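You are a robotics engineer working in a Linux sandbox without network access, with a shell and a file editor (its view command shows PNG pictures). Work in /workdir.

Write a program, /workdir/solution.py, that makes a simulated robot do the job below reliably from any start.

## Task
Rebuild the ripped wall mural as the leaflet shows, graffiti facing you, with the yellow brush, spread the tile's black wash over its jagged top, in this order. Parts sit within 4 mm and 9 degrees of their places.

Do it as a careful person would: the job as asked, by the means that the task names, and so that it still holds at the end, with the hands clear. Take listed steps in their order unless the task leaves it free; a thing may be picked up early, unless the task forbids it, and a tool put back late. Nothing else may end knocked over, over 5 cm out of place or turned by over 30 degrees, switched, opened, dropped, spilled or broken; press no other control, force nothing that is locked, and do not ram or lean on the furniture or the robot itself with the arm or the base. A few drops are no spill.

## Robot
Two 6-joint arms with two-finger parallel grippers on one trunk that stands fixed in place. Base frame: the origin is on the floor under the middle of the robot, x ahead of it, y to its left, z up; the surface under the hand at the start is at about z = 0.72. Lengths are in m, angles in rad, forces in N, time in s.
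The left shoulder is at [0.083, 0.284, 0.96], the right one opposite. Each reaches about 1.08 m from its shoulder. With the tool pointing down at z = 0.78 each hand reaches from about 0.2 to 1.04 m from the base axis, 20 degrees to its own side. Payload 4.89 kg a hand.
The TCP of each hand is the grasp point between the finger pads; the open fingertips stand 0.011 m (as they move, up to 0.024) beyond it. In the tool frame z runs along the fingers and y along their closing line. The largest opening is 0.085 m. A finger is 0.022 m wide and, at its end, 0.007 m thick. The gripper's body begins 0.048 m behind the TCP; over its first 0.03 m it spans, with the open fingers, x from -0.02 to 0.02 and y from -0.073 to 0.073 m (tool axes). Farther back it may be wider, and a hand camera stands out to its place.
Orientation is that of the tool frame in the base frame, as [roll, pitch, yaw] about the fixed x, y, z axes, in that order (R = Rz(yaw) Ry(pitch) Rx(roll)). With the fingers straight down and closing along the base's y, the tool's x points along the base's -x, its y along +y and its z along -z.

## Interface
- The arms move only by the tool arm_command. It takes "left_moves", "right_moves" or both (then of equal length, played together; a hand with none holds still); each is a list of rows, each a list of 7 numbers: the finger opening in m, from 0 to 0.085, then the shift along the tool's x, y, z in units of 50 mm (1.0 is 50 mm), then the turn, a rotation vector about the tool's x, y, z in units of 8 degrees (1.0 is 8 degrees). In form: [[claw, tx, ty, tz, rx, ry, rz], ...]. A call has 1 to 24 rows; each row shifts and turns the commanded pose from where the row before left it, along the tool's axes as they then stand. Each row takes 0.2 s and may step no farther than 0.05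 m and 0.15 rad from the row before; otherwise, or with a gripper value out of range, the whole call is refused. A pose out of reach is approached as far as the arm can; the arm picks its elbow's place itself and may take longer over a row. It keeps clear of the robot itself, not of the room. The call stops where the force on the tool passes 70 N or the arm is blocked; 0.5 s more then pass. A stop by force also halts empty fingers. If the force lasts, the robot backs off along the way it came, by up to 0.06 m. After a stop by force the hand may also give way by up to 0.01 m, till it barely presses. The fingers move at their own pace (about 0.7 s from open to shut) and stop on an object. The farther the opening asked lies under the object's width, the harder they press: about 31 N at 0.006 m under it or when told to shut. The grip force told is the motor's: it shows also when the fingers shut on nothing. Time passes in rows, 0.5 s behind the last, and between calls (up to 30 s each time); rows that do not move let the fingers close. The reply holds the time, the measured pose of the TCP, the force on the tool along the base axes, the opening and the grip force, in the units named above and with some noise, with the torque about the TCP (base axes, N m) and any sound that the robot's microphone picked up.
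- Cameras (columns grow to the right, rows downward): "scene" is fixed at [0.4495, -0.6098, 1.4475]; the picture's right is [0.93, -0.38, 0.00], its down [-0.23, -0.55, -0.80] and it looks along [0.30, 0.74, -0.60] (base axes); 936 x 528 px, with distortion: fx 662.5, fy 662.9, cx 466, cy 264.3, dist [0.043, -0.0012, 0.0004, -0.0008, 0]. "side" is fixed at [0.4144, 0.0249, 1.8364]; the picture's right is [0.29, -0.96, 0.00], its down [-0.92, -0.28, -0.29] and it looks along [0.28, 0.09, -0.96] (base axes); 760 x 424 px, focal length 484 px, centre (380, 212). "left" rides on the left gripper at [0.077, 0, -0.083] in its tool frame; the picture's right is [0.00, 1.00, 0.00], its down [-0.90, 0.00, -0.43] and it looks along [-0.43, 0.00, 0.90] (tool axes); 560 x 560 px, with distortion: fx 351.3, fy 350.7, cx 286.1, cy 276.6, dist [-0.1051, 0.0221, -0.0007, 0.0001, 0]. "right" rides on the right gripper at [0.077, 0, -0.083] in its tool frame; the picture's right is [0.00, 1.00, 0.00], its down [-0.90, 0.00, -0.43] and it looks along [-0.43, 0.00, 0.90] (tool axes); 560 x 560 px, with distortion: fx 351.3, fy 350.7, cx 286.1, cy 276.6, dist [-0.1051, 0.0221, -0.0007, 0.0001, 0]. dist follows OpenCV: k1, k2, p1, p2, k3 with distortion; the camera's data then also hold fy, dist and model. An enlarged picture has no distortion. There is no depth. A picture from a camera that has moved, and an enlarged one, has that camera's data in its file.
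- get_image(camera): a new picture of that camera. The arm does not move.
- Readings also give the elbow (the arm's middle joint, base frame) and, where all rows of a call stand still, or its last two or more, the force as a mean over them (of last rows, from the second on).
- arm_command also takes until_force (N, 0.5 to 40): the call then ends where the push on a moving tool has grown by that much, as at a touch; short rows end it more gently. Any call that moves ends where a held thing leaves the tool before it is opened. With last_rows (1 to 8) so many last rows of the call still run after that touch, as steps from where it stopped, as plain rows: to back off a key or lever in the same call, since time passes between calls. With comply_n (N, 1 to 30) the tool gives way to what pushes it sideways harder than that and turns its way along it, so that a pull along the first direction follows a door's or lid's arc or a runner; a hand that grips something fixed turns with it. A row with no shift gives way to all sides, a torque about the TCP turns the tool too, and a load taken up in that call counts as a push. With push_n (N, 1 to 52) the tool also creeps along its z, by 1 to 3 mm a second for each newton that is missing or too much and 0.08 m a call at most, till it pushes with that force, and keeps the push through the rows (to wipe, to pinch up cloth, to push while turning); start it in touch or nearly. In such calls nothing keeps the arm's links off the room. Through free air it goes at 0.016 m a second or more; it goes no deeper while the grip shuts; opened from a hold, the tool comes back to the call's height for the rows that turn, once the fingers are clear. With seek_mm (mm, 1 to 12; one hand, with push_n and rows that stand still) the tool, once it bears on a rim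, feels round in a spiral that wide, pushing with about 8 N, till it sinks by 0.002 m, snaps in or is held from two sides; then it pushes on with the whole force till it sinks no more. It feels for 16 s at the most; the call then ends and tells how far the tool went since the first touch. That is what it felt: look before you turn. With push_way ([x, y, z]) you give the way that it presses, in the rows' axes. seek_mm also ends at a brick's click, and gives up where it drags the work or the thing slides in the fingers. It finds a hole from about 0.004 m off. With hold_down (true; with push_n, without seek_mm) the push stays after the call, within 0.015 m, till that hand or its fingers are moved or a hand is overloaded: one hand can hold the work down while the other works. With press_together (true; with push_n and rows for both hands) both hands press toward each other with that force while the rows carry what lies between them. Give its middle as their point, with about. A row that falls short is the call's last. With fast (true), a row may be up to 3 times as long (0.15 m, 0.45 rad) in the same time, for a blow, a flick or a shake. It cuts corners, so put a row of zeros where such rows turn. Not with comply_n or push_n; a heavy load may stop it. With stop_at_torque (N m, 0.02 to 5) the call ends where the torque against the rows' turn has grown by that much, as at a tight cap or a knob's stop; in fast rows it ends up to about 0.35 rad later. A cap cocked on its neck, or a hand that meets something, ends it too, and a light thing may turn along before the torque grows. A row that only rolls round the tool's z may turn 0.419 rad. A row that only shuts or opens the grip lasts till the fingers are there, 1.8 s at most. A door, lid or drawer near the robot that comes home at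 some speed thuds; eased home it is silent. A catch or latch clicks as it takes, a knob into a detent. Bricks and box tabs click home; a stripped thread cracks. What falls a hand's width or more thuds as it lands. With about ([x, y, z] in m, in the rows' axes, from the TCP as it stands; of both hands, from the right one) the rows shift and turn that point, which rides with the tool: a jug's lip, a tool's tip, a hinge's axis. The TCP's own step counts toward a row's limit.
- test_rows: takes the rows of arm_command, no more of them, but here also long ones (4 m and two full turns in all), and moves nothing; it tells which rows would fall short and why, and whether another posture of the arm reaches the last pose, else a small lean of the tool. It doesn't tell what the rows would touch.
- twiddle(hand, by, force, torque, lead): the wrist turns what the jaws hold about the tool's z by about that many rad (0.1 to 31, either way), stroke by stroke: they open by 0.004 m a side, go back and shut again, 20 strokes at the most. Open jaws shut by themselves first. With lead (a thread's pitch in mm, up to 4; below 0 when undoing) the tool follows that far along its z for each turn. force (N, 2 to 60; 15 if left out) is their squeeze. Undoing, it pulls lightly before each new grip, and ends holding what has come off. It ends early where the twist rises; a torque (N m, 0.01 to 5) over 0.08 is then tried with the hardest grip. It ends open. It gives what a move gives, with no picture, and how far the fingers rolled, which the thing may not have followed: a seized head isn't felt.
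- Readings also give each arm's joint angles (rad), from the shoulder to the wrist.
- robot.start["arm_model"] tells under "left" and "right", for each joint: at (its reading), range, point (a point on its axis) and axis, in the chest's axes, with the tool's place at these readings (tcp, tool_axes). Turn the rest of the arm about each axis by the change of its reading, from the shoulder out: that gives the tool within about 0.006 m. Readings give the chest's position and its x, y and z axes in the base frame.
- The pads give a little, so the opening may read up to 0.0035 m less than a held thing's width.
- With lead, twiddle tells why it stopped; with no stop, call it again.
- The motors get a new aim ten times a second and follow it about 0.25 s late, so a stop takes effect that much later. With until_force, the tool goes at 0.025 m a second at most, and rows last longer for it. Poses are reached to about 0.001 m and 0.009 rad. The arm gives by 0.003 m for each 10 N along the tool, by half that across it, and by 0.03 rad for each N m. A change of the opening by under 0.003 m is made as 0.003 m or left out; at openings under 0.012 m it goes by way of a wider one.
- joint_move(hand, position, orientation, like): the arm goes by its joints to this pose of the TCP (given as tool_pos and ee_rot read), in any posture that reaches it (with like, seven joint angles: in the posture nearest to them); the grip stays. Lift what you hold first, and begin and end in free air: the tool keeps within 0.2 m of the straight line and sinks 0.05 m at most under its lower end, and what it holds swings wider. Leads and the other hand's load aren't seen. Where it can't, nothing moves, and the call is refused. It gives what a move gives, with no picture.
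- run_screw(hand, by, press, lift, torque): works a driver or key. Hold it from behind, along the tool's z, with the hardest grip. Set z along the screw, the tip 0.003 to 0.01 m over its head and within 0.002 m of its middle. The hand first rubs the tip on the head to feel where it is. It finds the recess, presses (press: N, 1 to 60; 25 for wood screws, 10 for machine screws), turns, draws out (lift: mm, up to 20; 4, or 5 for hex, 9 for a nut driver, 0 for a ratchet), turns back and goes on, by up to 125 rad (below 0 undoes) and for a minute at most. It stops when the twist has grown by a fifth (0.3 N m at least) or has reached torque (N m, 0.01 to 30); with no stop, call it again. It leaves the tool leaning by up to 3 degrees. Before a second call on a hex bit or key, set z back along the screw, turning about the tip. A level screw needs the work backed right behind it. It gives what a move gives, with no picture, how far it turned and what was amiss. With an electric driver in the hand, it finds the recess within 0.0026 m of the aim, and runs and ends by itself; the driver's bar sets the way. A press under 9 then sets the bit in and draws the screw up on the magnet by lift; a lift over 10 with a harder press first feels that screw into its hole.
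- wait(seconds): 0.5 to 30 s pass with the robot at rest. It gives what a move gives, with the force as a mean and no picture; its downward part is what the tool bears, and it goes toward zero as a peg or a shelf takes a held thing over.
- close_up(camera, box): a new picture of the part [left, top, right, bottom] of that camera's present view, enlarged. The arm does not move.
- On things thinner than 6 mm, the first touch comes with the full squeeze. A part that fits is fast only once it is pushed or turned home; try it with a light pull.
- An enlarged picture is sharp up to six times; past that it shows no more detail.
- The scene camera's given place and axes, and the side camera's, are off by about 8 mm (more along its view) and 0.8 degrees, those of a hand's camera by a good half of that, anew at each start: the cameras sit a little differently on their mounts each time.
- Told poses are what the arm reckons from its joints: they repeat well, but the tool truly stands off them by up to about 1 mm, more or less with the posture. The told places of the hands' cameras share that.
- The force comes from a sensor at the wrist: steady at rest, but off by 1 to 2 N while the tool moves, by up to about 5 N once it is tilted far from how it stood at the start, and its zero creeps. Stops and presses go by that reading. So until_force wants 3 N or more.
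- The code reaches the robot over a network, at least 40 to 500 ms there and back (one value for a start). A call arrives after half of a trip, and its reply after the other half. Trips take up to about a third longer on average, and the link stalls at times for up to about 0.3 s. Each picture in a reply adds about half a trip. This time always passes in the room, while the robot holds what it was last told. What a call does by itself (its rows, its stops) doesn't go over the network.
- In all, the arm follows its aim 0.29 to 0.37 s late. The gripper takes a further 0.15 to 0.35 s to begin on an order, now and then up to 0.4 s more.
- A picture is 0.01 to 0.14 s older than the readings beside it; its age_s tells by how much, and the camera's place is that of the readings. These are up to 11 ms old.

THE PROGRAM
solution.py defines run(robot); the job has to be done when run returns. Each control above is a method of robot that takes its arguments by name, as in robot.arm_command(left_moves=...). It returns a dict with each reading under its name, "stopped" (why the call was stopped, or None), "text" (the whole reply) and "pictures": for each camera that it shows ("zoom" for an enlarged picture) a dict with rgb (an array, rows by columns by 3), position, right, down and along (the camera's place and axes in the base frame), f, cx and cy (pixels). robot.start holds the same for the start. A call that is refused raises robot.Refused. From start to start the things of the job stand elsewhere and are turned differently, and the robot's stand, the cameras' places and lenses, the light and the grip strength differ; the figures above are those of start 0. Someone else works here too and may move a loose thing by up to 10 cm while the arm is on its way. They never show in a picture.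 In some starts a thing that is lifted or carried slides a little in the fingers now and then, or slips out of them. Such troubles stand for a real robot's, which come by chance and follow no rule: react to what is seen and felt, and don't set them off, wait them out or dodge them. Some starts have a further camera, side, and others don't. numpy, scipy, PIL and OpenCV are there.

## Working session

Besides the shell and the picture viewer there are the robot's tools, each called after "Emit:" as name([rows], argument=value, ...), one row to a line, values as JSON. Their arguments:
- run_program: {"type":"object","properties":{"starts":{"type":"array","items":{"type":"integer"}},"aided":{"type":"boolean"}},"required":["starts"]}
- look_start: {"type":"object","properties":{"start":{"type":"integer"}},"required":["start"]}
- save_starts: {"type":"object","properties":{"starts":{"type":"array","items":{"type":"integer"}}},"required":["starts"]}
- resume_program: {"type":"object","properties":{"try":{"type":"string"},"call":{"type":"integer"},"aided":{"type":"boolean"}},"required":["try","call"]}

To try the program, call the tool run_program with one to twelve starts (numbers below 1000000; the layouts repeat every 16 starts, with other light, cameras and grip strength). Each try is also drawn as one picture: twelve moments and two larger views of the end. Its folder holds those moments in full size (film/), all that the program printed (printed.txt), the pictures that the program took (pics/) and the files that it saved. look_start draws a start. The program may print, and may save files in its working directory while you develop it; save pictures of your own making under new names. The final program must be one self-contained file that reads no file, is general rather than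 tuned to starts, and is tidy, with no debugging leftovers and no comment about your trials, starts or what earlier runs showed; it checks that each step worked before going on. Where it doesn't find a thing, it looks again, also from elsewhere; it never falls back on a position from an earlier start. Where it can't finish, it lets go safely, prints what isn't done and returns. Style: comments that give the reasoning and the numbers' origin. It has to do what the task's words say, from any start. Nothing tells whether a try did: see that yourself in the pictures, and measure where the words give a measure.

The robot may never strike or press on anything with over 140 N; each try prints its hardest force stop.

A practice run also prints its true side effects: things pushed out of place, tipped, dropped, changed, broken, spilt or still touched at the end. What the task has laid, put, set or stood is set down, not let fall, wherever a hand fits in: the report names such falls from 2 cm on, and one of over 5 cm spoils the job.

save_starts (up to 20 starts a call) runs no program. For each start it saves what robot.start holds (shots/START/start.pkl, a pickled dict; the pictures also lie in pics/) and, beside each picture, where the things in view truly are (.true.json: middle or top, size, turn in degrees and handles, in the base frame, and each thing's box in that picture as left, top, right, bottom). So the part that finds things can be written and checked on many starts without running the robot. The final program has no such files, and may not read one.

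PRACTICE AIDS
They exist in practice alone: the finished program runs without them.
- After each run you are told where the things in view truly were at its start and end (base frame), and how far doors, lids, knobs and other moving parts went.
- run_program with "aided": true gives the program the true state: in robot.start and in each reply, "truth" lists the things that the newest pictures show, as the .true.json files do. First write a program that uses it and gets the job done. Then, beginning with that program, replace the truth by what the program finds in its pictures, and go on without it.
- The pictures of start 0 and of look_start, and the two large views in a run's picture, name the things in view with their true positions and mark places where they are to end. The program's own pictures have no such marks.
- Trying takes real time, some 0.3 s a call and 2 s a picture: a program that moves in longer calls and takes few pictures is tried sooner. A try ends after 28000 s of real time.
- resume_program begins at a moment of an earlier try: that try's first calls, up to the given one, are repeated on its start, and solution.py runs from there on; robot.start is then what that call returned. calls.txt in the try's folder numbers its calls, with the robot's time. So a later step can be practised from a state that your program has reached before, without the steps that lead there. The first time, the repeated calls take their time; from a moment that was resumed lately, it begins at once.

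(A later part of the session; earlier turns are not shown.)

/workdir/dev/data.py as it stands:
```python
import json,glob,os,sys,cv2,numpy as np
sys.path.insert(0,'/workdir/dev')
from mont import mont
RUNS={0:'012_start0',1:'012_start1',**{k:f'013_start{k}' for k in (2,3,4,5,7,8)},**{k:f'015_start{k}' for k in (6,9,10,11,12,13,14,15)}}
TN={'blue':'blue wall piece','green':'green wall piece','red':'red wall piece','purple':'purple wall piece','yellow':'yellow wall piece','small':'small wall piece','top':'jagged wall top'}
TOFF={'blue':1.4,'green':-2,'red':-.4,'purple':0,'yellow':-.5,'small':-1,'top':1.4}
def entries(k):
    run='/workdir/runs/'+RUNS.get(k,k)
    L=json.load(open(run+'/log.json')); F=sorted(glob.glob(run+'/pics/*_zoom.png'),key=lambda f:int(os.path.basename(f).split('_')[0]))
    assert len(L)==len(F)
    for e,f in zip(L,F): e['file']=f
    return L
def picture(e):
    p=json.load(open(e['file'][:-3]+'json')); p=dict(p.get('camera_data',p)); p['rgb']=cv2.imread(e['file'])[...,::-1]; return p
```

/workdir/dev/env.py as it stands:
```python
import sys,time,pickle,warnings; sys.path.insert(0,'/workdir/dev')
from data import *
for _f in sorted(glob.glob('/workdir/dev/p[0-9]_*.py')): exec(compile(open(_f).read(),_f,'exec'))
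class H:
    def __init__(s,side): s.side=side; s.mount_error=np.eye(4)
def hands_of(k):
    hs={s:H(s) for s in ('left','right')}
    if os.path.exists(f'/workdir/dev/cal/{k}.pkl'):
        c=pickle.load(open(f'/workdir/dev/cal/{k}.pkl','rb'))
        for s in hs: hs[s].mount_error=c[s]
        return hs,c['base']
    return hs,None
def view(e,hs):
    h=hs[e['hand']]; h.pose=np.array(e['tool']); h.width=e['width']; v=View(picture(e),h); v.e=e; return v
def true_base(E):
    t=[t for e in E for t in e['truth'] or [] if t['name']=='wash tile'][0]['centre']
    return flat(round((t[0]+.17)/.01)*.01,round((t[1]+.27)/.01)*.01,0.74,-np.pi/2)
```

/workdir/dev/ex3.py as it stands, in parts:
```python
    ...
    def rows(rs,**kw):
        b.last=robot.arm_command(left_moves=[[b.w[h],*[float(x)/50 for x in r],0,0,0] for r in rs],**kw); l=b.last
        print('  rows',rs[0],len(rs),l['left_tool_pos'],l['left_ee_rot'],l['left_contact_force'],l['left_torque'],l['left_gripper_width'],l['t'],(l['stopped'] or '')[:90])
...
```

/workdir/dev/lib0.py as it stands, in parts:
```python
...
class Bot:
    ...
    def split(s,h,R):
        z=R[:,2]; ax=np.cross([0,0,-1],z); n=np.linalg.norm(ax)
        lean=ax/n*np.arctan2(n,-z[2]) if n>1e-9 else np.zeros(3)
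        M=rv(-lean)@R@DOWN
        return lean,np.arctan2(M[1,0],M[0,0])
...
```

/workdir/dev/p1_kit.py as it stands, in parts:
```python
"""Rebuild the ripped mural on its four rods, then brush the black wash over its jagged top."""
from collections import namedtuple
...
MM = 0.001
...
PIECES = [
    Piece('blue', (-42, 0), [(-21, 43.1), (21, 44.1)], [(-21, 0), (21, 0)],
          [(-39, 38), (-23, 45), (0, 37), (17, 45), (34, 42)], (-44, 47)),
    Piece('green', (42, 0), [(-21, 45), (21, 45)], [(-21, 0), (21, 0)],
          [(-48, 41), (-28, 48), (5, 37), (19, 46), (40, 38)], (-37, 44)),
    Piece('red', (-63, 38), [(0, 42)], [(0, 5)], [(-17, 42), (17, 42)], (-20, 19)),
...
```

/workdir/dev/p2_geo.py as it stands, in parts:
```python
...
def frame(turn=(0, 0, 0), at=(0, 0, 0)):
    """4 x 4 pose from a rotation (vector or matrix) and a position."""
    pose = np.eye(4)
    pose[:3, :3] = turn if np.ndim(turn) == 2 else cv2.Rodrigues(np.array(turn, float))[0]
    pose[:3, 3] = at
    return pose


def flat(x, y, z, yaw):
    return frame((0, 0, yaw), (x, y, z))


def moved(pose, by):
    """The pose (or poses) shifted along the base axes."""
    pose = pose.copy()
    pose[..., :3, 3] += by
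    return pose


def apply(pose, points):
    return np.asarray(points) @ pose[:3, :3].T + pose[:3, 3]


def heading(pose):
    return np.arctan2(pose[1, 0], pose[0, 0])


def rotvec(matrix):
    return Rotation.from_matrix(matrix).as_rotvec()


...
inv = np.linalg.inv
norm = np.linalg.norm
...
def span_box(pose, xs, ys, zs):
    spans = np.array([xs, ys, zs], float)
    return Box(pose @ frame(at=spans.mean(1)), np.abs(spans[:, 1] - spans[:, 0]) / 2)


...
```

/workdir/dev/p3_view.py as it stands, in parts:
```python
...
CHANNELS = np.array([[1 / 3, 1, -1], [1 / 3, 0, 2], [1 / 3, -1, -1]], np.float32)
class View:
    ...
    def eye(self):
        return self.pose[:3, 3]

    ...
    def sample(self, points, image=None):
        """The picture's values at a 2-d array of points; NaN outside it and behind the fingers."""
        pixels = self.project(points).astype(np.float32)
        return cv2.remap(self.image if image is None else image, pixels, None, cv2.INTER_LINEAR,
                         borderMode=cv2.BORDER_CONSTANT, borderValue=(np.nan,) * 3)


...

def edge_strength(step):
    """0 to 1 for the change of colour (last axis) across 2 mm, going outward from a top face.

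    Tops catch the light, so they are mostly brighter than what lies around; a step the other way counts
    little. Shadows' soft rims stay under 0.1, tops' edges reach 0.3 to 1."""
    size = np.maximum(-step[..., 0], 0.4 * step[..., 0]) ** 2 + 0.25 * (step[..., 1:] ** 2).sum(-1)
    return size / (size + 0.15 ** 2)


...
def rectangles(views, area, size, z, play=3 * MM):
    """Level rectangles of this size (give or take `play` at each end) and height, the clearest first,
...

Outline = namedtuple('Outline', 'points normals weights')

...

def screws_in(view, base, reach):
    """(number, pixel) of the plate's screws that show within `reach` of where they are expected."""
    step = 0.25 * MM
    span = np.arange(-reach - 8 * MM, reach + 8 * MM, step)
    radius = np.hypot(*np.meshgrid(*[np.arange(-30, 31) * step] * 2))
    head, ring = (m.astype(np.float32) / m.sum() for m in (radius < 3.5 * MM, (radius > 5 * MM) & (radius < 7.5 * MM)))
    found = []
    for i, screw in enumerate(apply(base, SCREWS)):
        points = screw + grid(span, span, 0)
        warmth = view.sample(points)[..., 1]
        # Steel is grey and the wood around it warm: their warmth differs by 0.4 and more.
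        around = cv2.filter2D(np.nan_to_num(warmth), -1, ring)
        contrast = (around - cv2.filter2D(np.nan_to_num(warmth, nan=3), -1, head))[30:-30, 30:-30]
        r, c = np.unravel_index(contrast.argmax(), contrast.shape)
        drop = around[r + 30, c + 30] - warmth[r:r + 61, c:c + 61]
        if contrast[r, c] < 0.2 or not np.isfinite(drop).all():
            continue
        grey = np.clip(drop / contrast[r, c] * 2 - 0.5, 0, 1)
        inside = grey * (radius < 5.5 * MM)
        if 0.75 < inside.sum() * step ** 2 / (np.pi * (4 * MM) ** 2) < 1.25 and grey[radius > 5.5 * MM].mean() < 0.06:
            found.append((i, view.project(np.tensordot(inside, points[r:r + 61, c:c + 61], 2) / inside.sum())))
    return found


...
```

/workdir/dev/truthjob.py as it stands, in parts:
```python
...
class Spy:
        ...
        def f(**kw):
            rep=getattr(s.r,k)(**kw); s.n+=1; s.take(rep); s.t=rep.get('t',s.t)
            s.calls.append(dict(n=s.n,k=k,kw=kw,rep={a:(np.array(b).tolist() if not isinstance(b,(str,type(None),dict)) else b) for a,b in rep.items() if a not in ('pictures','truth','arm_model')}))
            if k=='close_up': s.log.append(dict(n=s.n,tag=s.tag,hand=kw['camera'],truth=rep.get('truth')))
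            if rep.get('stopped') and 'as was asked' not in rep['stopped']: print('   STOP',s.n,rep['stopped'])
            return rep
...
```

View /workdir/pics/m0.png

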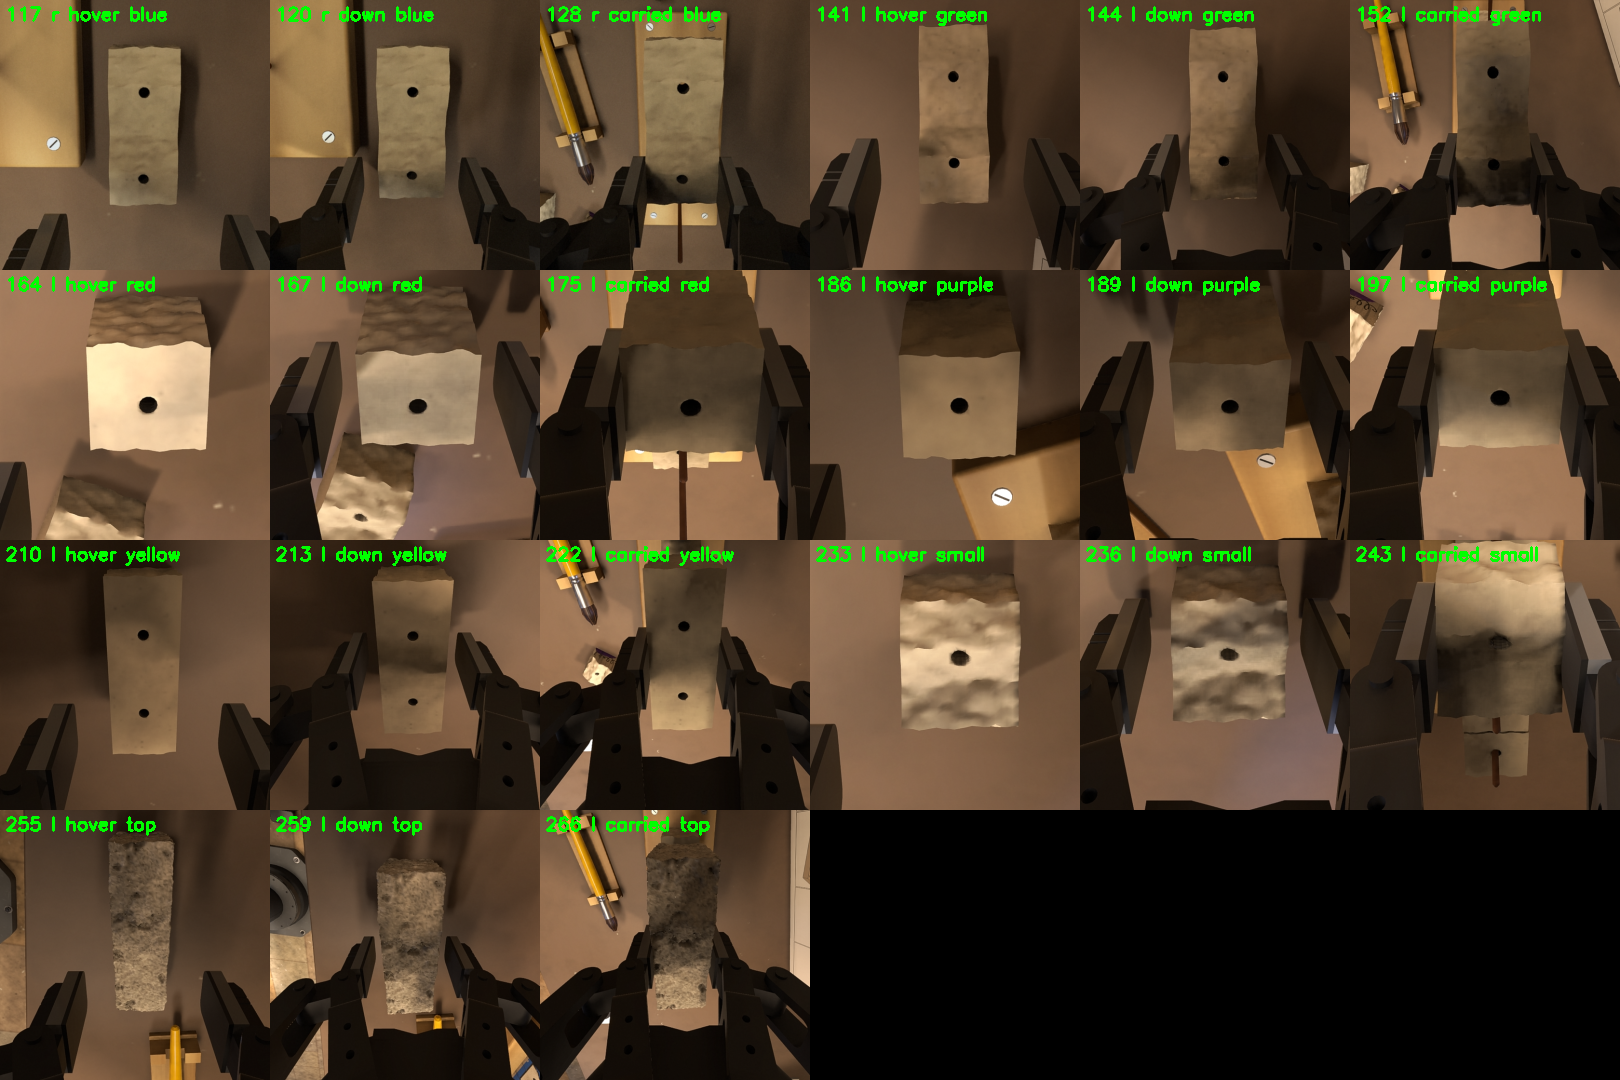

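View /workdir/pics/m.png

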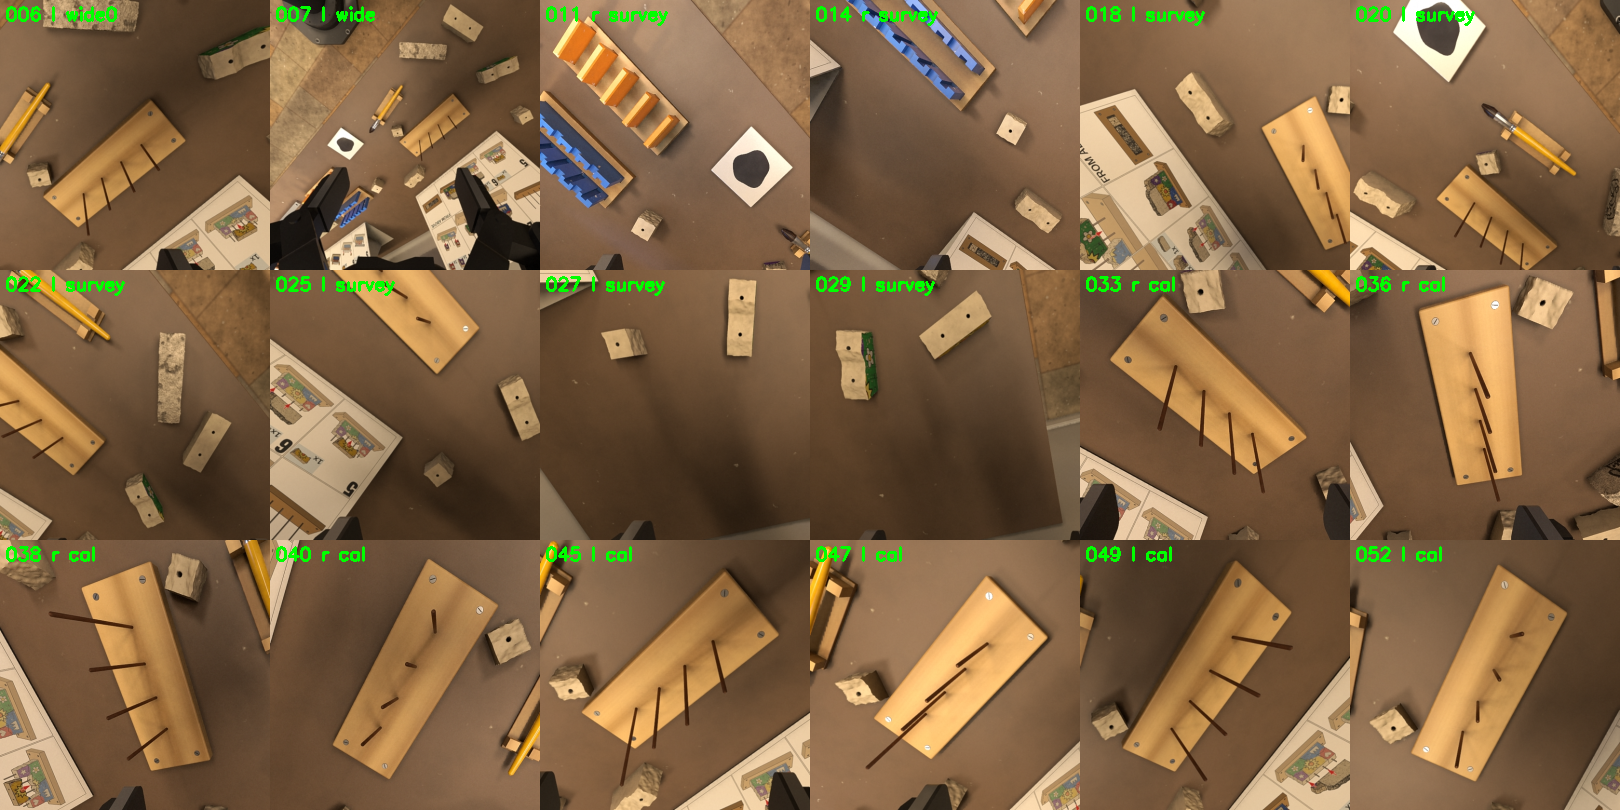

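```bash
cd /workdir && cat > dev/t_mural.py <<'EOF'
from env import *
acc=pickle.load(open('dev/wallacc.pkl','rb')); im=np.median(acc,0)[...,::-1].astype(np.float32)
L=np.log(cv2.GaussianBlur(im,(0,0),1)+6)@CHANNELS
def at(x,z,r=1.5):
    c=int((x+100)*4); w=int((145-z-0.4)*4); r=int(r*4); return L[w-r:w+r,c-r:c+r].reshape(-1,3).mean(0)
pl=at(-44,78,1)*0.5+at(60,98,2)*0.5
for n,(x,z) in dict(R=(-60,48),B=(-30,30),G=(30,25),Y=(-32,62),P=(75,48),O=(-3,49),L=(-13,52),W=(-65,66),K=(-35,100),top=(28,100),grey=(-8,120),pl=(60,98)).items(): print(n,(at(x,z,0.8 if n=='K' else 1.5)-pl).round(2))
print(pl)
EOF
python3 dev/t_mural.py
```

```text
R [-0.65  1.09 -1.11]
B [-0.43 -1.48 -0.1 ]
G [-0.7  -0.25  1.45]
Y [-0.24  1.29  1.12]
P [-0.39 -0.55 -1.54]
O [-0.46  1.54  0.43]
L [0.09 0.6  0.66]
W [-0.1  -0.09 -0.05]
K [-1.11 -0.04 -0.09]
top [ 0.02 -0.06 -0.03]
grey [-0.42 -0.08 -0.04]
pl [0.04 0.01 0.01]
[4.683626   0.54646176 0.08975878]
```

```bash
cd /workdir && cat >> dev/t_mural.py <<'EOF'
PAL={'.':(0,0,0),'+':(-0.4,0,0),'#':(-0.8,0,0),'R':(-0.6,1.1,-1.1),'B':(-0.4,-1.5,-0.1),'G':(-0.7,-0.3,1.4),'Y':(-0.2,1.3,1.1),'y':(-0.1,0.5,0.6),'P':(-0.4,-0.5,-1.5),'O':(-0.5,1.5,0.4)}
SH=dict(blue=[(-44,0),(47,0),(41,21),(35.6,42),(19,45),(0,37),(-23,44.5),(-41.3,37.5)],
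green=[(-37,0),(43,0),(41,37.5),(17.5,45.3),(0,36.7),(-28,46.7),(-47.6,42)],
red=[(-19.5,0),(-2,6),(18.5,0),(14.9,41.7),(-18,41.7)],purple=[(-20,0),(-3,7),(20.5,0),(17.8,41.7),(-15.6,41.7)],
yellow=[(-44,0),(-22,6.5),(-6,4),(14,8.5),(41.5,0),(46.6,41.7),(-47.7,41.7)],
small=[(-19,0),(17.5,0),(15.1,18.5),(5,24.5),(-7,24.5),(-19.2,30.5)],
top=[(-58.5,0),(62.3,0),(62,25),(59,38),(35,51),(-17,52),(-28,56),(-40,52),(-58.7,52)])
polys=[(np.array(SH[p.name])+p.seat[[0,2]]/MM).astype(np.float32) for p in PIECES]
keys=list(PAL); V=np.array([PAL[k] for k in keys]); rows=[]
for z in np.arange(130,0,-4):
    s=''
    for x in np.arange(-86,87,4):
        d=max(cv2.pointPolygonTest(q,(float(x),float(z)),True) for q in polys)
        if d<-1 or (d<1 and (abs(x)>76 or z>100)): s+=' '; continue
        c=at(x,z,2)-pl
        ks=[k for k in keys if z<90 or k in '.+#']
        s+=min(ks,key=lambda k:norm((c-PAL[k])*(1.5,1,1)))
    rows.append(s); print(s.rstrip())
EOF
python3 dev/t_mural.py | tail -34
```

```text
[4.683626   0.54646176 0.08975878]
  .................+.....
  ...............+#+#+.....
  .....##+....#++##++#+......
  ....+#+#++###.+#+++.#........
  ...#+#++#++++#+++++++#.......
  ...#.+##+.+..+#++.+#+#+.......
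  ...++#+#+++#+++#+#+##+#....... ..
  ...#+++#+###+++#+##.#+++...... .......
  ...++.++#+##+##+##..+#+#......+........
  ...+#..##.#++.##+#+++##+......+......+.
  ....#.+#.+#+...++.####+.......++.+..++..
  .+..+#+.+#++......+##+#+......+..+++PPP.
  .++..++#+++++...++.+++++....+++..PPPPPPP
  RRR+RR+....yyyyy+......yyyyyy...PPPPPPPP
  RRRRRRRR..YYYYYYYYY#yYYYYYYYYy.PPPPPPPPP
  R+.R+.RRRyYYYYYY#YY##YO#YYYYYY.PPPP+PPPP
  R.....+RRYYYYYYY#y#yy#y#YYYYYY+PPPP..PPP
  R.....+RRYYYYYYY#yyyyyyOYYYYYY+PP+....+P
  R+...+RROYYYYY#yyyy++yyyy#YYYYyPPP...PPP
  RRR.+RRRRyYYYYYyyy#OO#yy+YYYYYyPPP.+.PPP
  RRRRRRRRRyYYYYY+y+OOyyyy#YYYYY+PPPPPPPPP
  RRRRRRRR+.YYYy+yy+OOOOyyy#OYYy.PPPPPPPPP
  RRRRRRR+BB+yYyO#yy#OO#yy#OYYYGy++PPPPPPP.
  RRRRRR+BBBBBB.+#yyyyyyyyGGGGGGGGG++PPPP+
 ++#PPPBBBBBBBBBB#+#yyyy#y#GGGGGGGGGGG++GG+
 BBBBBBBBBBBBBBBBBB#y#+yGGGGGGGGGG..GGGGGGy
 BBBB+BB+BB+BBBBBBBB#GG#GGGGGGGG++..++GGGGG
 .BBB.BB.B#.BBBBBBBBBBGGGGGGGGG+..YY..GGGGG
 BBB+..+.++.+B.BBBBBBBGGGGGGGGGG+.YY.GGGGGG
 BBB.........BBBBBBBBBGGGGGGGGGGG....GGG.GG
 BBB+........BBBBBBBBBGGGGGGGGGG+.++.GGGGGG
 BBBBBBBBBBBBBBBBBBBBB#GGGGGGGGGGGGGGGGGGGG
 +BB+++B+BBB+++BBB+++++GGGGGGGGGGGGG+GGGG++
```

```bash
cd /workdir && mkdir -p dev/old && cp dev/p[1-4]_*.py dev/old/ && mv dev/old_p3_hand.py dev/old/ && git -C /workdir init -q 2>/dev/null; python3 - <<'EOF'
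import re
geo=open('/workdir/dev/p2_geo.py').read()
head='''"""Rebuild the ripped mural on its four rods, then brush the black wash over its jagged top."""
from collections import namedtuple
from itertools import product

import cv2
import numpy as np
from scipy.optimize import least_squares
from scipy.spatial import ConvexHull
from scipy.spatial.transform import Rotation

MM = 0.001
DEG = np.pi / 180
UP = np.array([0.0, 0.0, 1.0])
'''
open('/workdir/dev/p1_geo.py','w').write(head+geo)
EOF
rm dev/p2_geo.py dev/p1_kit.py
cat > dev/p2_kit.py <<'EOF'


# ---------------------------------------------------------------- the kit
# Shapes are measured in enlarged pictures of the kit, in mm. Plate and pieces share one convention:
# x runs along the wall to the viewer's right, y away from the viewer, z up.

TABLE = 0.72
PLATE_SIZE = np.array([234, 88, 20]) * MM  # its frame lies in the middle of its top
SCREWS = np.array([(x, y, 0.5) for x in (-103, 103) for y in (-30, 30)]) * MM
RODS = np.array([(-63, 0, 100), (-21, 0, 105), (21, 0, 102), (63, 0, 119.5)]) * MM  # their tips
THICK = 34 * MM
HOLE = 2.6 * MM  # radius

# The finished wall from the front, in cells of 4 mm; the bottom row lies on the plate.
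MURAL = """
 .........................
 ...............+#+#+......
 .....##+....#++##++#+.......
 ....+#+#++###.+#+++.#........
 ...#+#++#++++#+++++++#........
 ...#.+##+.+..+#++.+#+#+.......
 ...++#+#+++#+++#+#+##+#...........
 ...#+++#+###+++#+##.#+++..............
 ...++.++#+##+##+##..+#+#...............
 ...+#..##.#++.##+#+++##+.......+.....+.
 ....#.+#.+#+...++.####+.......++.+..++..
 ....+#+.+#++......+##+#+......+..+++PPP.
 .....+#+++++.......+++++.........PPPPPPP
 RRRRRR.....yyyyy.......yyyyyy...PPPPPPPP
 RRRRRRRR..YYYYYYYYY#YYYYYYYYYy.PPPPPPPPP
 R+.R+.RRRyYYYYYY#YY##YY#YYYYYY.PPPP+PPPP
 R.....+RRYYYYYYY#y#yy#y#YYYYYY+PPPP..PPP
 R.....+RRYYYYYYY#yyyyyy#YYYYYY+PP+....+P
 R+...+RRRYYYYY#yyyy++yyyy#YYYYyPPP...PPP
 RRR.+RRRRyYYYYYyyy#OO#yy+YYYYYyPPP.+.PPP
 RRRRRRRRRyYYYYY+y+OOOOyy#YYYYY+PPPPPPPPP
 RRRRRRRR+.YYYy+yy+OOOOyyy#YYYy.PPPPPPPPP
 RRRRRRR+BB+yYYY#yy#OO#yy#YYYYGy++PPPPPPP
 RRRRRR+BBBBBBB+#yyyyyyyyGGGGGGGGG++PPPP+
BBRRRRBBBBBBBBBB#+#yyyy#y#GGGGGGGGGGGGGGGG
BBBBBBBBBBBBBBBBBB#y#+yGGGGGGGGGG..GGGGGGG
BBBB+BB+BB+BBBBBBBB#GG#GGGGGGGG++..++GGGGG
BBBB.BB.BB.BBBBBBBBBBGGGGGGGGG+..YY..GGGGG
BBB+..+.++.+BBBBBBBBBGGGGGGGGGG+.YY.GGGGGG
BBB.........BBBBBBBBBGGGGGGGGGGG....GGGGGG
BBB+........BBBBBBBBBGGGGGGGGGG+.++.GGGGGG
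BBBBBBBBBBBBBBBBBBBBBBGGGGGGGGGGGGGGGGGGGG
BBBBBBBBBBBBBBBBBBBBBBGGGGGGGGGGGGGGGGGGGG
""".strip('\n').split('\n')
# Brightness, warmth and tint (see CHANNELS) of each paint, less those of bare plaster.
PAINTS = {'.': (0, 0, 0), '+': (-0.4, 0, 0), '#': (-0.8, 0, 0), 'R': (-0.6, 1.1, -1.1), 'B': (-0.4, -1.5, -0.1),
          'G': (-0.7, -0.3, 1.4), 'Y': (-0.2, 1.3, 1.1), 'y': (-0.1, 0.5, 0.6), 'P': (-0.4, -0.5, -1.5),
          'O': (-0.5, 1.5, 0.4)}

# Points on a top face's rim, the rim's direction and outward normal there, and how far each is trusted.
Outline = namedtuple('Outline', 'points tangents normals weights')


def trace(ring, up=UP, weights=1.0, step=2.5 * MM):
    """Outline of a closed line that has the face on its left, seen from `up`; one weight for each side."""
    rows = []
    for a, b, weight in zip(ring, np.roll(ring, -1, 0), np.broadcast_to(weights, len(ring))):
        n, normal = max(1, round(norm(b - a) / step)), np.cross(b - a, up)
        rows += [(a + (b - a) * (i + 0.5) / n, (b - a) / norm(b - a), normal / norm(normal), weight) for i in range(n)]
    return Outline(*map(np.array, zip(*rows)))


def oblong(length, width):
    ring = np.array([(-1, -1, 0), (1, -1, 0), (1, 1, 0), (-1, 1, 0)]) * (length / 2, width / 2, 0)
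    return trace(ring, step=length / 30)


class Piece:
    """A slab of wall. Its frame lies at its foot, midway between its holes and between its faces."""

    def __init__(self, name, seat, holes, shape, drilled_through=True):
        self.name, self.drilled_through = name, drilled_through
        self.seat = frame(at=np.array([seat[0], 0, seat[1]]) * MM)
        self.holes = np.array(holes) * MM
        self.shape = np.insert(np.array(shape) * MM, 1, 0, axis=1)  # anticlockwise from the front
        self.rim = trace(self.shape, (0, -1, 0), step=0.5 * MM)
        self.low, self.high = self.shape.min(0) - (0, THICK / 2, 0), self.shape.max(0) + (0, THICK / 2, 0)
        self.middle, self.size = (self.low + self.high) / 2, self.high - self.low
        cells = [(np.array([4 * c - 82, 0, 4 * r + 2]) * MM - self.seat[:3, 3], PAINTS[paint])
                 for r, row in enumerate(MURAL[::-1]) for c, paint in enumerate(row) if paint != ' ']
        contour = np.float32(self.shape[:, ::2] / MM)
        cells = [(at - (0, THICK / 2, 0), paint) for at, paint in cells
                 if cv2.pointPolygonTest(contour, tuple(at[::2] / MM), True) > 1.5]
        self.cells, self.paints = map(np.array, zip(*cells))
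        # It may lie on either face, or stand on any side of its hull that has its middle above it.
        self.rests = [frame((a, 0, 0), (0, 0, THICK / 2)) for a in (-np.pi / 2, np.pi / 2)]
        hull = self.shape[ConvexHull(self.shape[:, ::2]).vertices]
        for a, b in zip(hull, np.roll(hull, -1, 0)):
            turn = frame((0, np.arctan2(b[2] - a[2], b[0] - a[0]), 0))
            a, middle, b = apply(turn, [a, self.middle, b])
            if a[0] + 2 * MM < middle[0] < b[0] - 2 * MM:
                self.rests.append(moved(turn, -UP * a[2]))
        self.rests.sort(key=lambda rest: -rest[2, 2])  # upright first

    def level_at(self, x, side=1):
        """Height of the top (side 1) or of the underside (side -1) at x."""
        points = self.rim.points[self.rim.normals[:, 2] * side > 0.45]
        return np.interp(x, *points[np.argsort(points[:, 0]), ::2].T)

    def box(self, pose):
        return span_box(pose, *zip(self.low, self.high))

    def outline(self, up=UP):
        """The rim of whichever side is on top when `up`, in the piece's frame, points upward."""
        half = np.array([0, THICK / 2, 0])
        if abs(up[1]) > 0.7:
            return trace((self.shape + half * np.sign(up[1]))[::-1 if up[1] > 0 else 1], up)
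        sides = np.roll(self.shape, -1, 0) - self.shape
        sides /= norm(sides, axis=1)[:, None]
        on_top = np.cross(sides, (0, -1, 0)) @ up > 0.55
        first = np.argmax(on_top & ~np.roll(on_top, 1))
        index = (first + np.arange(on_top.sum() + 1)) % len(sides)
        # A rounded end draws no sharp line, so an end counts by the angle of its corner.
        start, end = (norm(np.cross(sides[i], sides[i - 1])) ** 4 for i in index[[0, -1]])
        chain, ones = self.shape[index], np.ones(len(index) - 1)
        parts = [trace(np.r_[chain + half, chain[::-1] - half], up, np.r_[ones, end, ones, start])]
        if up[2] < -0.7 or up[2] > 0.7 and self.drilled_through:
            side, angles = np.sign(up[2]), np.linspace(2 * np.pi, 0, 12, endpoint=False)
            for x in self.holes:  # black on white: the surest edges of all
                xs = x + HOLE * np.cos(angles)
                parts.append(trace(np.c_[xs, side * HOLE * np.sin(angles), self.level_at(xs, side)], up, 2.0))
        return Outline(*map(np.concatenate, zip(*parts)))


# In the leaflet's order: name, place on the plate (x, z), holes (x), corners of the front face (x, z).
PIECES = [
    Piece('blue piece', (-42, 0), (-21, 21),
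          [(-44, 0), (47, 0), (41, 21), (35.6, 42), (19, 45), (0, 37), (-23, 44.5), (-41.3, 37.5)]),
    Piece('green piece', (42, 0), (-21, 21),
          [(-37, 0), (43, 0), (41, 37.5), (17.5, 45.3), (0, 36.7), (-28, 46.7), (-47.6, 42)]),
    Piece('red piece', (-63, 38), (0,), [(-19.5, 0), (-2, 6), (18.5, 0), (14.9, 41.7), (-18, 41.7)]),
    Piece('purple piece', (63, 38), (0,), [(-20, 0), (-3, 7), (20.5, 0), (17.8, 41.7), (-15.6, 41.7)]),
    Piece('yellow piece', (0, 38), (-21, 21),
          [(-44, 0), (-22, 6.5), (-6, 4), (14, 8.5), (41.5, 0), (46.6, 41.7), (-47.7, 41.7)]),
    Piece('small piece', (63, 80), (0,), [(-19, 0), (17.5, 0), (15.1, 18.5), (5, 24.5), (-7, 24.5), (-19.2, 30.5)]),
    Piece('jagged top', (-21, 80), (-42, 0, 42),
          [(-58.5, 0), (62.3, 0), (62, 25), (59, 38), (35, 51), (-17, 52), (-28, 56), (-40, 52), (-58.7, 52)],
          drilled_through=False),
]
EOF
python3 - <<'EOF'
s=open('/workdir/dev/p3_view.py').read()
a=s.index("Outline = namedtuple"); b=s.index("def screws_in")
new='''# Ways in which a thing may be off, each as shift and turn; a turn of 1 rad is weighed like a shift of 20 mm.
ALONG, ABOUT = np.eye(6)[:3], np.eye(6)[3:] / 0.02
ON_A_LEVEL = np.array([ALONG[0], ALONG[1], ABOUT[2]])


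def settle(views, outline, pose, reaches=(6, 3, 1.5, 1.5), ways=ON_A_LEVEL, shaded=False):
    """Move an outline in the given ways till it lies on the edges in the views, seeking them within
    each of the reaches (mm) in turn.

    Returns the pose and, from 0 to 1, how much of the outline has an edge under it."""
    views = [v for v in views if np.isfinite(v.sample(apply(pose, outline.points)[None])).mean() > 0.3]
    if not views:
        return pose, 0.0
    for reach in reaches:
        points = apply(pose, outline.points)
        tangents, normals = outline.tangents @ pose[:3, :3].T, outline.normals @ pose[:3, :3].T
        across = np.arange(-reach - 0.5, reach + 0.6, 0.25) * MM
        colours = np.array([v.sample(points[:, None] + normals[:, None] * across[:, None]) for v in views])
        steps, across = colours[:, :, 4:] - colours[:, :, :-4], across[2:-2]
        # Of the steps along each line, prefer the sharp and the near.
        strength = edge_strength(1.5 * np.nan_to_num(steps), shaded)
        pull = strength ** 2 * np.sqrt(norm(np.nan_to_num(steps), axis=-1)) * np.exp(-(across / (reach * MM)) ** 2)
        pick = pull.argmax(-1)
        offset = across[pick].ravel()
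        strength = np.take_along_axis(strength, pick[..., None], -1).ravel()
        trust = (np.isfinite(steps[:, :, np.abs(across) <= MM]).all((2, 3)) * outline.weights).ravel()
        # A camera sees an edge move only across the plane through the edge and itself.
        planes = np.cross(tangents, points - np.array([v.eye for v in views])[:, None])
        planes /= (planes * normals).sum(-1, keepdims=True)
        centre = points.mean(0)
        rows = np.concatenate([planes, np.cross(points - centre, planes)], -1).reshape(-1, 6) @ ways.T
        change = np.zeros(len(ways))
        for _ in range(4):
            weight = strength * trust / (1 + ((offset - rows @ change) / (0.4 * reach * MM)) ** 2)
            change = np.linalg.solve(rows.T @ (rows * weight[:, None]) + 0.3 * np.eye(len(ways)),
                                     rows.T @ (weight * offset))
        twist = change @ ways
        pose = frame(twist[3:], centre + twist[:3]) @ frame(at=-centre) @ pose
    near = np.exp(-((offset - rows @ change) / (1.2 * MM)) ** 2)
    return pose, float((strength * trust) @ near / max(trust.sum(), outline.weights.sum() / 3))


def likeness(view, piece, pose):
    """How well the view shows this piece's share of the mural where the pose puts it: a correlation, which
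    is blind to the light's strength and colour. None if the face is out of sight or seen too flat."""
    cells = apply(pose, piece.cells)
    sight = view.eye - cells.mean(0)
    if -sight @ pose[:3, 1] < 0.2 * norm(sight):
        return None
    spread = np.array([(x, 0, z) for x in (-1.3, 0, 1.3) for z in (-1.3, 0, 1.3)]) * MM @ pose[:3, :3].T
    seen = view.sample(cells[:, None] + spread).mean(1)
    known = np.isfinite(seen[:, 0])
    if known.mean() < 0.8:
        return None
    a, b = (v[known] - v[known].mean(0) for v in (seen, piece.paints))
    return float((a * b).sum() / (norm(a) * norm(b) + 1e-9))


'''
s=s[:a]+new+s[b:]
s=s.replace('''def edge_strength(step):
    """0 to 1 for the change of colour (last axis) across 2 mm, going outward from a top face.

    Tops catch the light, so they are mostly brighter than what lies around; a step the other way counts
    little. Shadows' soft rims stay under 0.1, tops' edges reach 0.3 to 1."""
    size = np.maximum(-step[..., 0], 0.4 * step[..., 0]) ** 2 + 0.25 * (step[..., 1:] ** 2).sum(-1)
''','''def edge_strength(step, shaded=False):
    """0 to 1 for the change of colour (last axis) across 2 mm, going outward from a top face.

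    Unless the hand shades them, tops catch the light and are brighter than what lies around, so a step the
    other way counts little. Shadows' soft rims stay under 0.1, tops' edges reach 0.3 to 1."""
    size = np.maximum(-step[..., 0], (1 if shaded else 0.4) * step[..., 0]) ** 2 + 0.25 * (step[..., 1:] ** 2).sum(-1)
''')
open('/workdir/dev/p3_view.py','w').write(s)
EOF
cat >> dev/env.py <<'EOF'
KEY={p:p.name.split()[0] if p.name!='jagged top' else 'top' for p in PIECES}; BY={v:k for k,v in KEY.items()}
def tpose(e,name,z=None):
    t=[t for t in e['truth'] or [] if t['name']==TN[name]]
    if not t: return None
    t=t[0]
    return flat(*t['centre'][:2],0.72 if z is None else t['centre'][2]-t['size'][2]/2,t['yaw']*DEG+(np.pi if name=='top' else 0))@frame(at=(-TOFF[name]*MM,0,0))
def diff(a,b):
    d=inv(b)@a; return np.r_[d[:3,3]*1000,rotvec(d[:3,:3])/DEG].round(1)
EOF
python3 - <<'EOF'
import sys; sys.path.insert(0,'/workdir/dev')
from env import *
for p in PIECES:
    print(p.name,len(p.cells),[tuple((rotvec(r[:3,:3])/DEG).round()[:2].astype(int).tolist()) for r in p.rests],[len(p.outline(r[2,:3]).points) for r in p.rests], np.unique(p.outline().weights.round(2)))
EOF
```

```text
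blue piece 204 [(0, 0), (-90, 0), (90, 0), (0, -94), (0, 105), (0, -179)] [118, 102, 102, 64, 58, 124] [0.67 0.68 1.   2.  ]
green piece 206 [(0, 0), (0, -76), (-90, 0), (90, 0), (0, 93), (0, 178)] [128, 78, 102, 102, 62, 116] [0.75 1.   2.  ]
red piece 74 [(0, 0), (-90, 0), (90, 0), (0, -92), (0, 95), (0, 180)] [66, 63, 63, 62, 62, 72] [0.99 1.   2.  ]
purple piece 76 [(0, 0), (-90, 0), (90, 0), (0, 94), (0, -96), (0, 180)] [66, 64, 64, 62, 62, 74] [0.98 0.99 1.   2.  ]
yellow piece 195 [(0, 0), (0, 83), (0, -85), (-90, 0), (90, 0), (0, 180)] [128, 62, 62, 107, 107, 122] [0.97 0.98 1.   2.  ]
small piece 49 [(0, 0), (0, -90), (-90, 0), (90, 0), (0, 166)] [70, 42, 49, 49, 70] [0.38 0.64 1.   2.  ]
jagged top 367 [(0, 0), (0, -90), (-90, 0), (90, 0), (0, 175)] [126, 58, 133, 133, 160] [0.32 1.  ]
```

```bash
cd /workdir && git -C /workdir log --oneline 2>&1 | head -1; stat -c '%w %y' .git; rm -rf .git; cat > dev/t_find.py <<'EOF'
from env import *
def guesses(views,piece,rest,area,n=6):
    outline=piece.outline(rest[2,:3]); pts=apply(rest,outline.points); low,high=pts.min(0),pts.max(0)
    mid=(low+high)/2*(1,1,0); size=(high-low)[:2]; out=[]
    for sc,spot in rectangles(views,area,size,TABLE+pts[:,2].mean(),2*MM)[:n]:
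        for turn in np.arange(0,360,90 if abs(size[0]-size[1])<0.008 else 180):
            pose,fit=settle(views,outline,flat(*spot[:2,3],TABLE,heading(spot)+turn*DEG)@moved(rest,-mid))
            out.append((fit,pose,sc))
    return sorted(out,key=lambda g:-g[0])
if __name__=='__main__':
  for k in map(int,sys.argv[1:]):
    E=entries(k); hs,base=hands_of(k); t0=time.time()
    V=[view(e,hs) for e in E if e['tag'] in ('cal','survey')]
    for p in PIECES:
        T=[q for q in (tpose(v.e,KEY[p]) for v in V) if q is not None][-1]
        G=guesses(V,p,p.rests[0],((0.54,1.1),(base[1,3]-0.48,base[1,3]+0.54)))
        s=''; rank=None
        for i,(fit,pose,sc) in enumerate(G):
            d=diff(pose,T); ok=norm(d[:2])<4 and abs(d[5])<8
            L=[l for l in (likeness(v,p,pose) for v in V) if l is not None]
            if i<3 or (ok and rank is None): s+=' | %s%d %.2f(%.2f) L%s'%('*' if ok else '',i,fit,sc,'%.2f'%max(L) if L else '-')+(' %s'%d[[0,1,5]] if ok else '')
            if ok: rank=i
        print(k,KEY[p].ljust(6),s,'' if rank is not None else 'MISSED')
    print('t %.1f'%(time.time()-t0))
EOF
python3 dev/t_find.py 0 3 9 12
```

```text
bash: line 149: git: command not found
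0 blue    | *0 0.83(0.67) L- [-1.1 -0.2 -0.2] | 1 0.53(0.56) L- | 2 0.53(0.67) L- 
0 green   | *0 0.88(0.78) L- [-0.3  0.2  0.3] | 1 0.74(0.60) L- | 2 0.73(0.76) L0.05 
0 red     | *0 0.82(0.83) L- [0.2 0.4 0.1] | 1 0.82(0.84) L- | 2 0.76(0.84) L- 
0 purple  | *0 0.83(0.84) L- [ 0.3 -0.2  0. ] | 1 0.82(0.83) L0.01 | 2 0.79(0.84) L- 
0 yellow  | *0 0.84(0.82) L- [-0.  -1.1 -0.5] | 1 0.83(0.82) L0.12 | 2 0.80(0.74) L- 
0 small   | *0 0.79(0.65) L- [0.4 0.5 0.1] | 1 0.72(0.83) L- | 2 0.70(0.83) L0.14 
0 top     | *0 0.75(0.66) L- [0.1 0.  0.1] | 1 0.64(0.66) L-0.11 | 2 0.33(0.43) L- 
t 23.3
3 blue    | *0 0.80(0.69) L0.79 [-0.7 -1.   0.6] | 1 0.49(0.56) L-0.02 | 2 0.48(0.69) L- 
3 green   | *0 0.85(0.74) L0.74 [-1.6  0.3  0.4] | 1 0.71(0.53) L- | 2 0.69(0.83) L0.04 
3 red     | *0 0.87(0.84) L- [ 0.8 -1.4  0.5] | 1 0.82(0.80) L- | 2 0.75(0.80) L0.14 
3 purple  | 0 0.86(0.83) L0.00 | *1 0.83(0.80) L0.65 [ 0.3 -0.9 -0.1] | 2 0.79(0.80) L- 
3 yellow  | *0 0.82(0.86) L0.73 [-0.6  0.3  0.3] | 1 0.80(0.86) L- | 2 0.72(0.71) L0.15 
3 small   | *0 0.81(0.67) L0.88 [ 0.1 -0.5 -0.8] | 1 0.63(0.67) L0.10 | 2 0.55(0.67) L0.04 
3 top     | *0 0.68(0.53) L- [ 2.  -0.7  0.1] | 1 0.61(0.53) L0.06 | 2 0.40(0.52) L- 
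t 22.4
9 blue    | *0 0.84(0.77) L0.75 [-1.   0.3  0.1] | 1 0.52(0.77) L- | 2 0.52(0.64) L- 
9 green   | *0 0.84(0.75) L0.78 [-1.3  0.4 -0.1] | 1 0.67(0.56) L0.01 | 2 0.58(0.69) L- 
9 red     | *0 0.87(0.89) L- [ 0.9  0.4 -0.3] | 1 0.83(0.85) L0.10 | 2 0.79(0.89) L- 
9 purple  | 0 0.88(0.89) L- | *1 0.85(0.85) L0.63 [0.1 0.8 0.5] | 2 0.83(0.89) L- 
9 yellow  | *0 0.79(0.74) L- [ 0.6 -0.4  0.2] | 1 0.78(0.74) L0.07 | 2 0.67(0.74) L0.16 
9 small   | *0 0.86(0.76) L0.91 [ 0.3 -0.8 -0.5] | 1 0.77(0.91) L- | 2 0.76(0.91) L- 
9 top     | *0 0.84(0.73) L- [-0.6  0.6  0.5] | 1 0.76(0.73) L- | 2 0.35(0.47) L- 
t 23.4
12 blue    | *0 0.78(0.73) L- [1.1 0.4 0.2] | 1 0.64(0.73) L-0.01 | 2 0.47(0.49) L- 
12 green   | *0 0.86(0.75) L0.74 [-1.  -0.5 -0.3] | 1 0.74(0.75) L- | 2 0.73(0.75) L0.06 
12 red     | *0 0.84(0.87) L- [-0.5  0.9 -0.2] | 1 0.81(0.80) L0.06 | 2 0.74(0.80) L0.09 
12 purple  | 0 0.83(0.87) L- | *1 0.82(0.79) L- [ 0.5 -0.4 -0.4] | 2 0.77(0.79) L- 
12 yellow  | *0 0.85(0.79) L- [-0.6 -0.8  0.1] | 1 0.84(0.79) L0.15 | 2 0.74(0.73) L0.18 
12 small   | *0 0.85(0.73) L0.83 [0.3 0.7 0. ] | 1 0.58(0.73) L0.17 | 2 0.54(0.64) L- 
12 top     | *0 0.77(0.69) L0.75 [1.6 0.2 0.6] | 1 0.73(0.69) L- | 2 0.30(0.53) L-0.14 
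t 24.6stat: cannot statx '.git': No such file or directory
```

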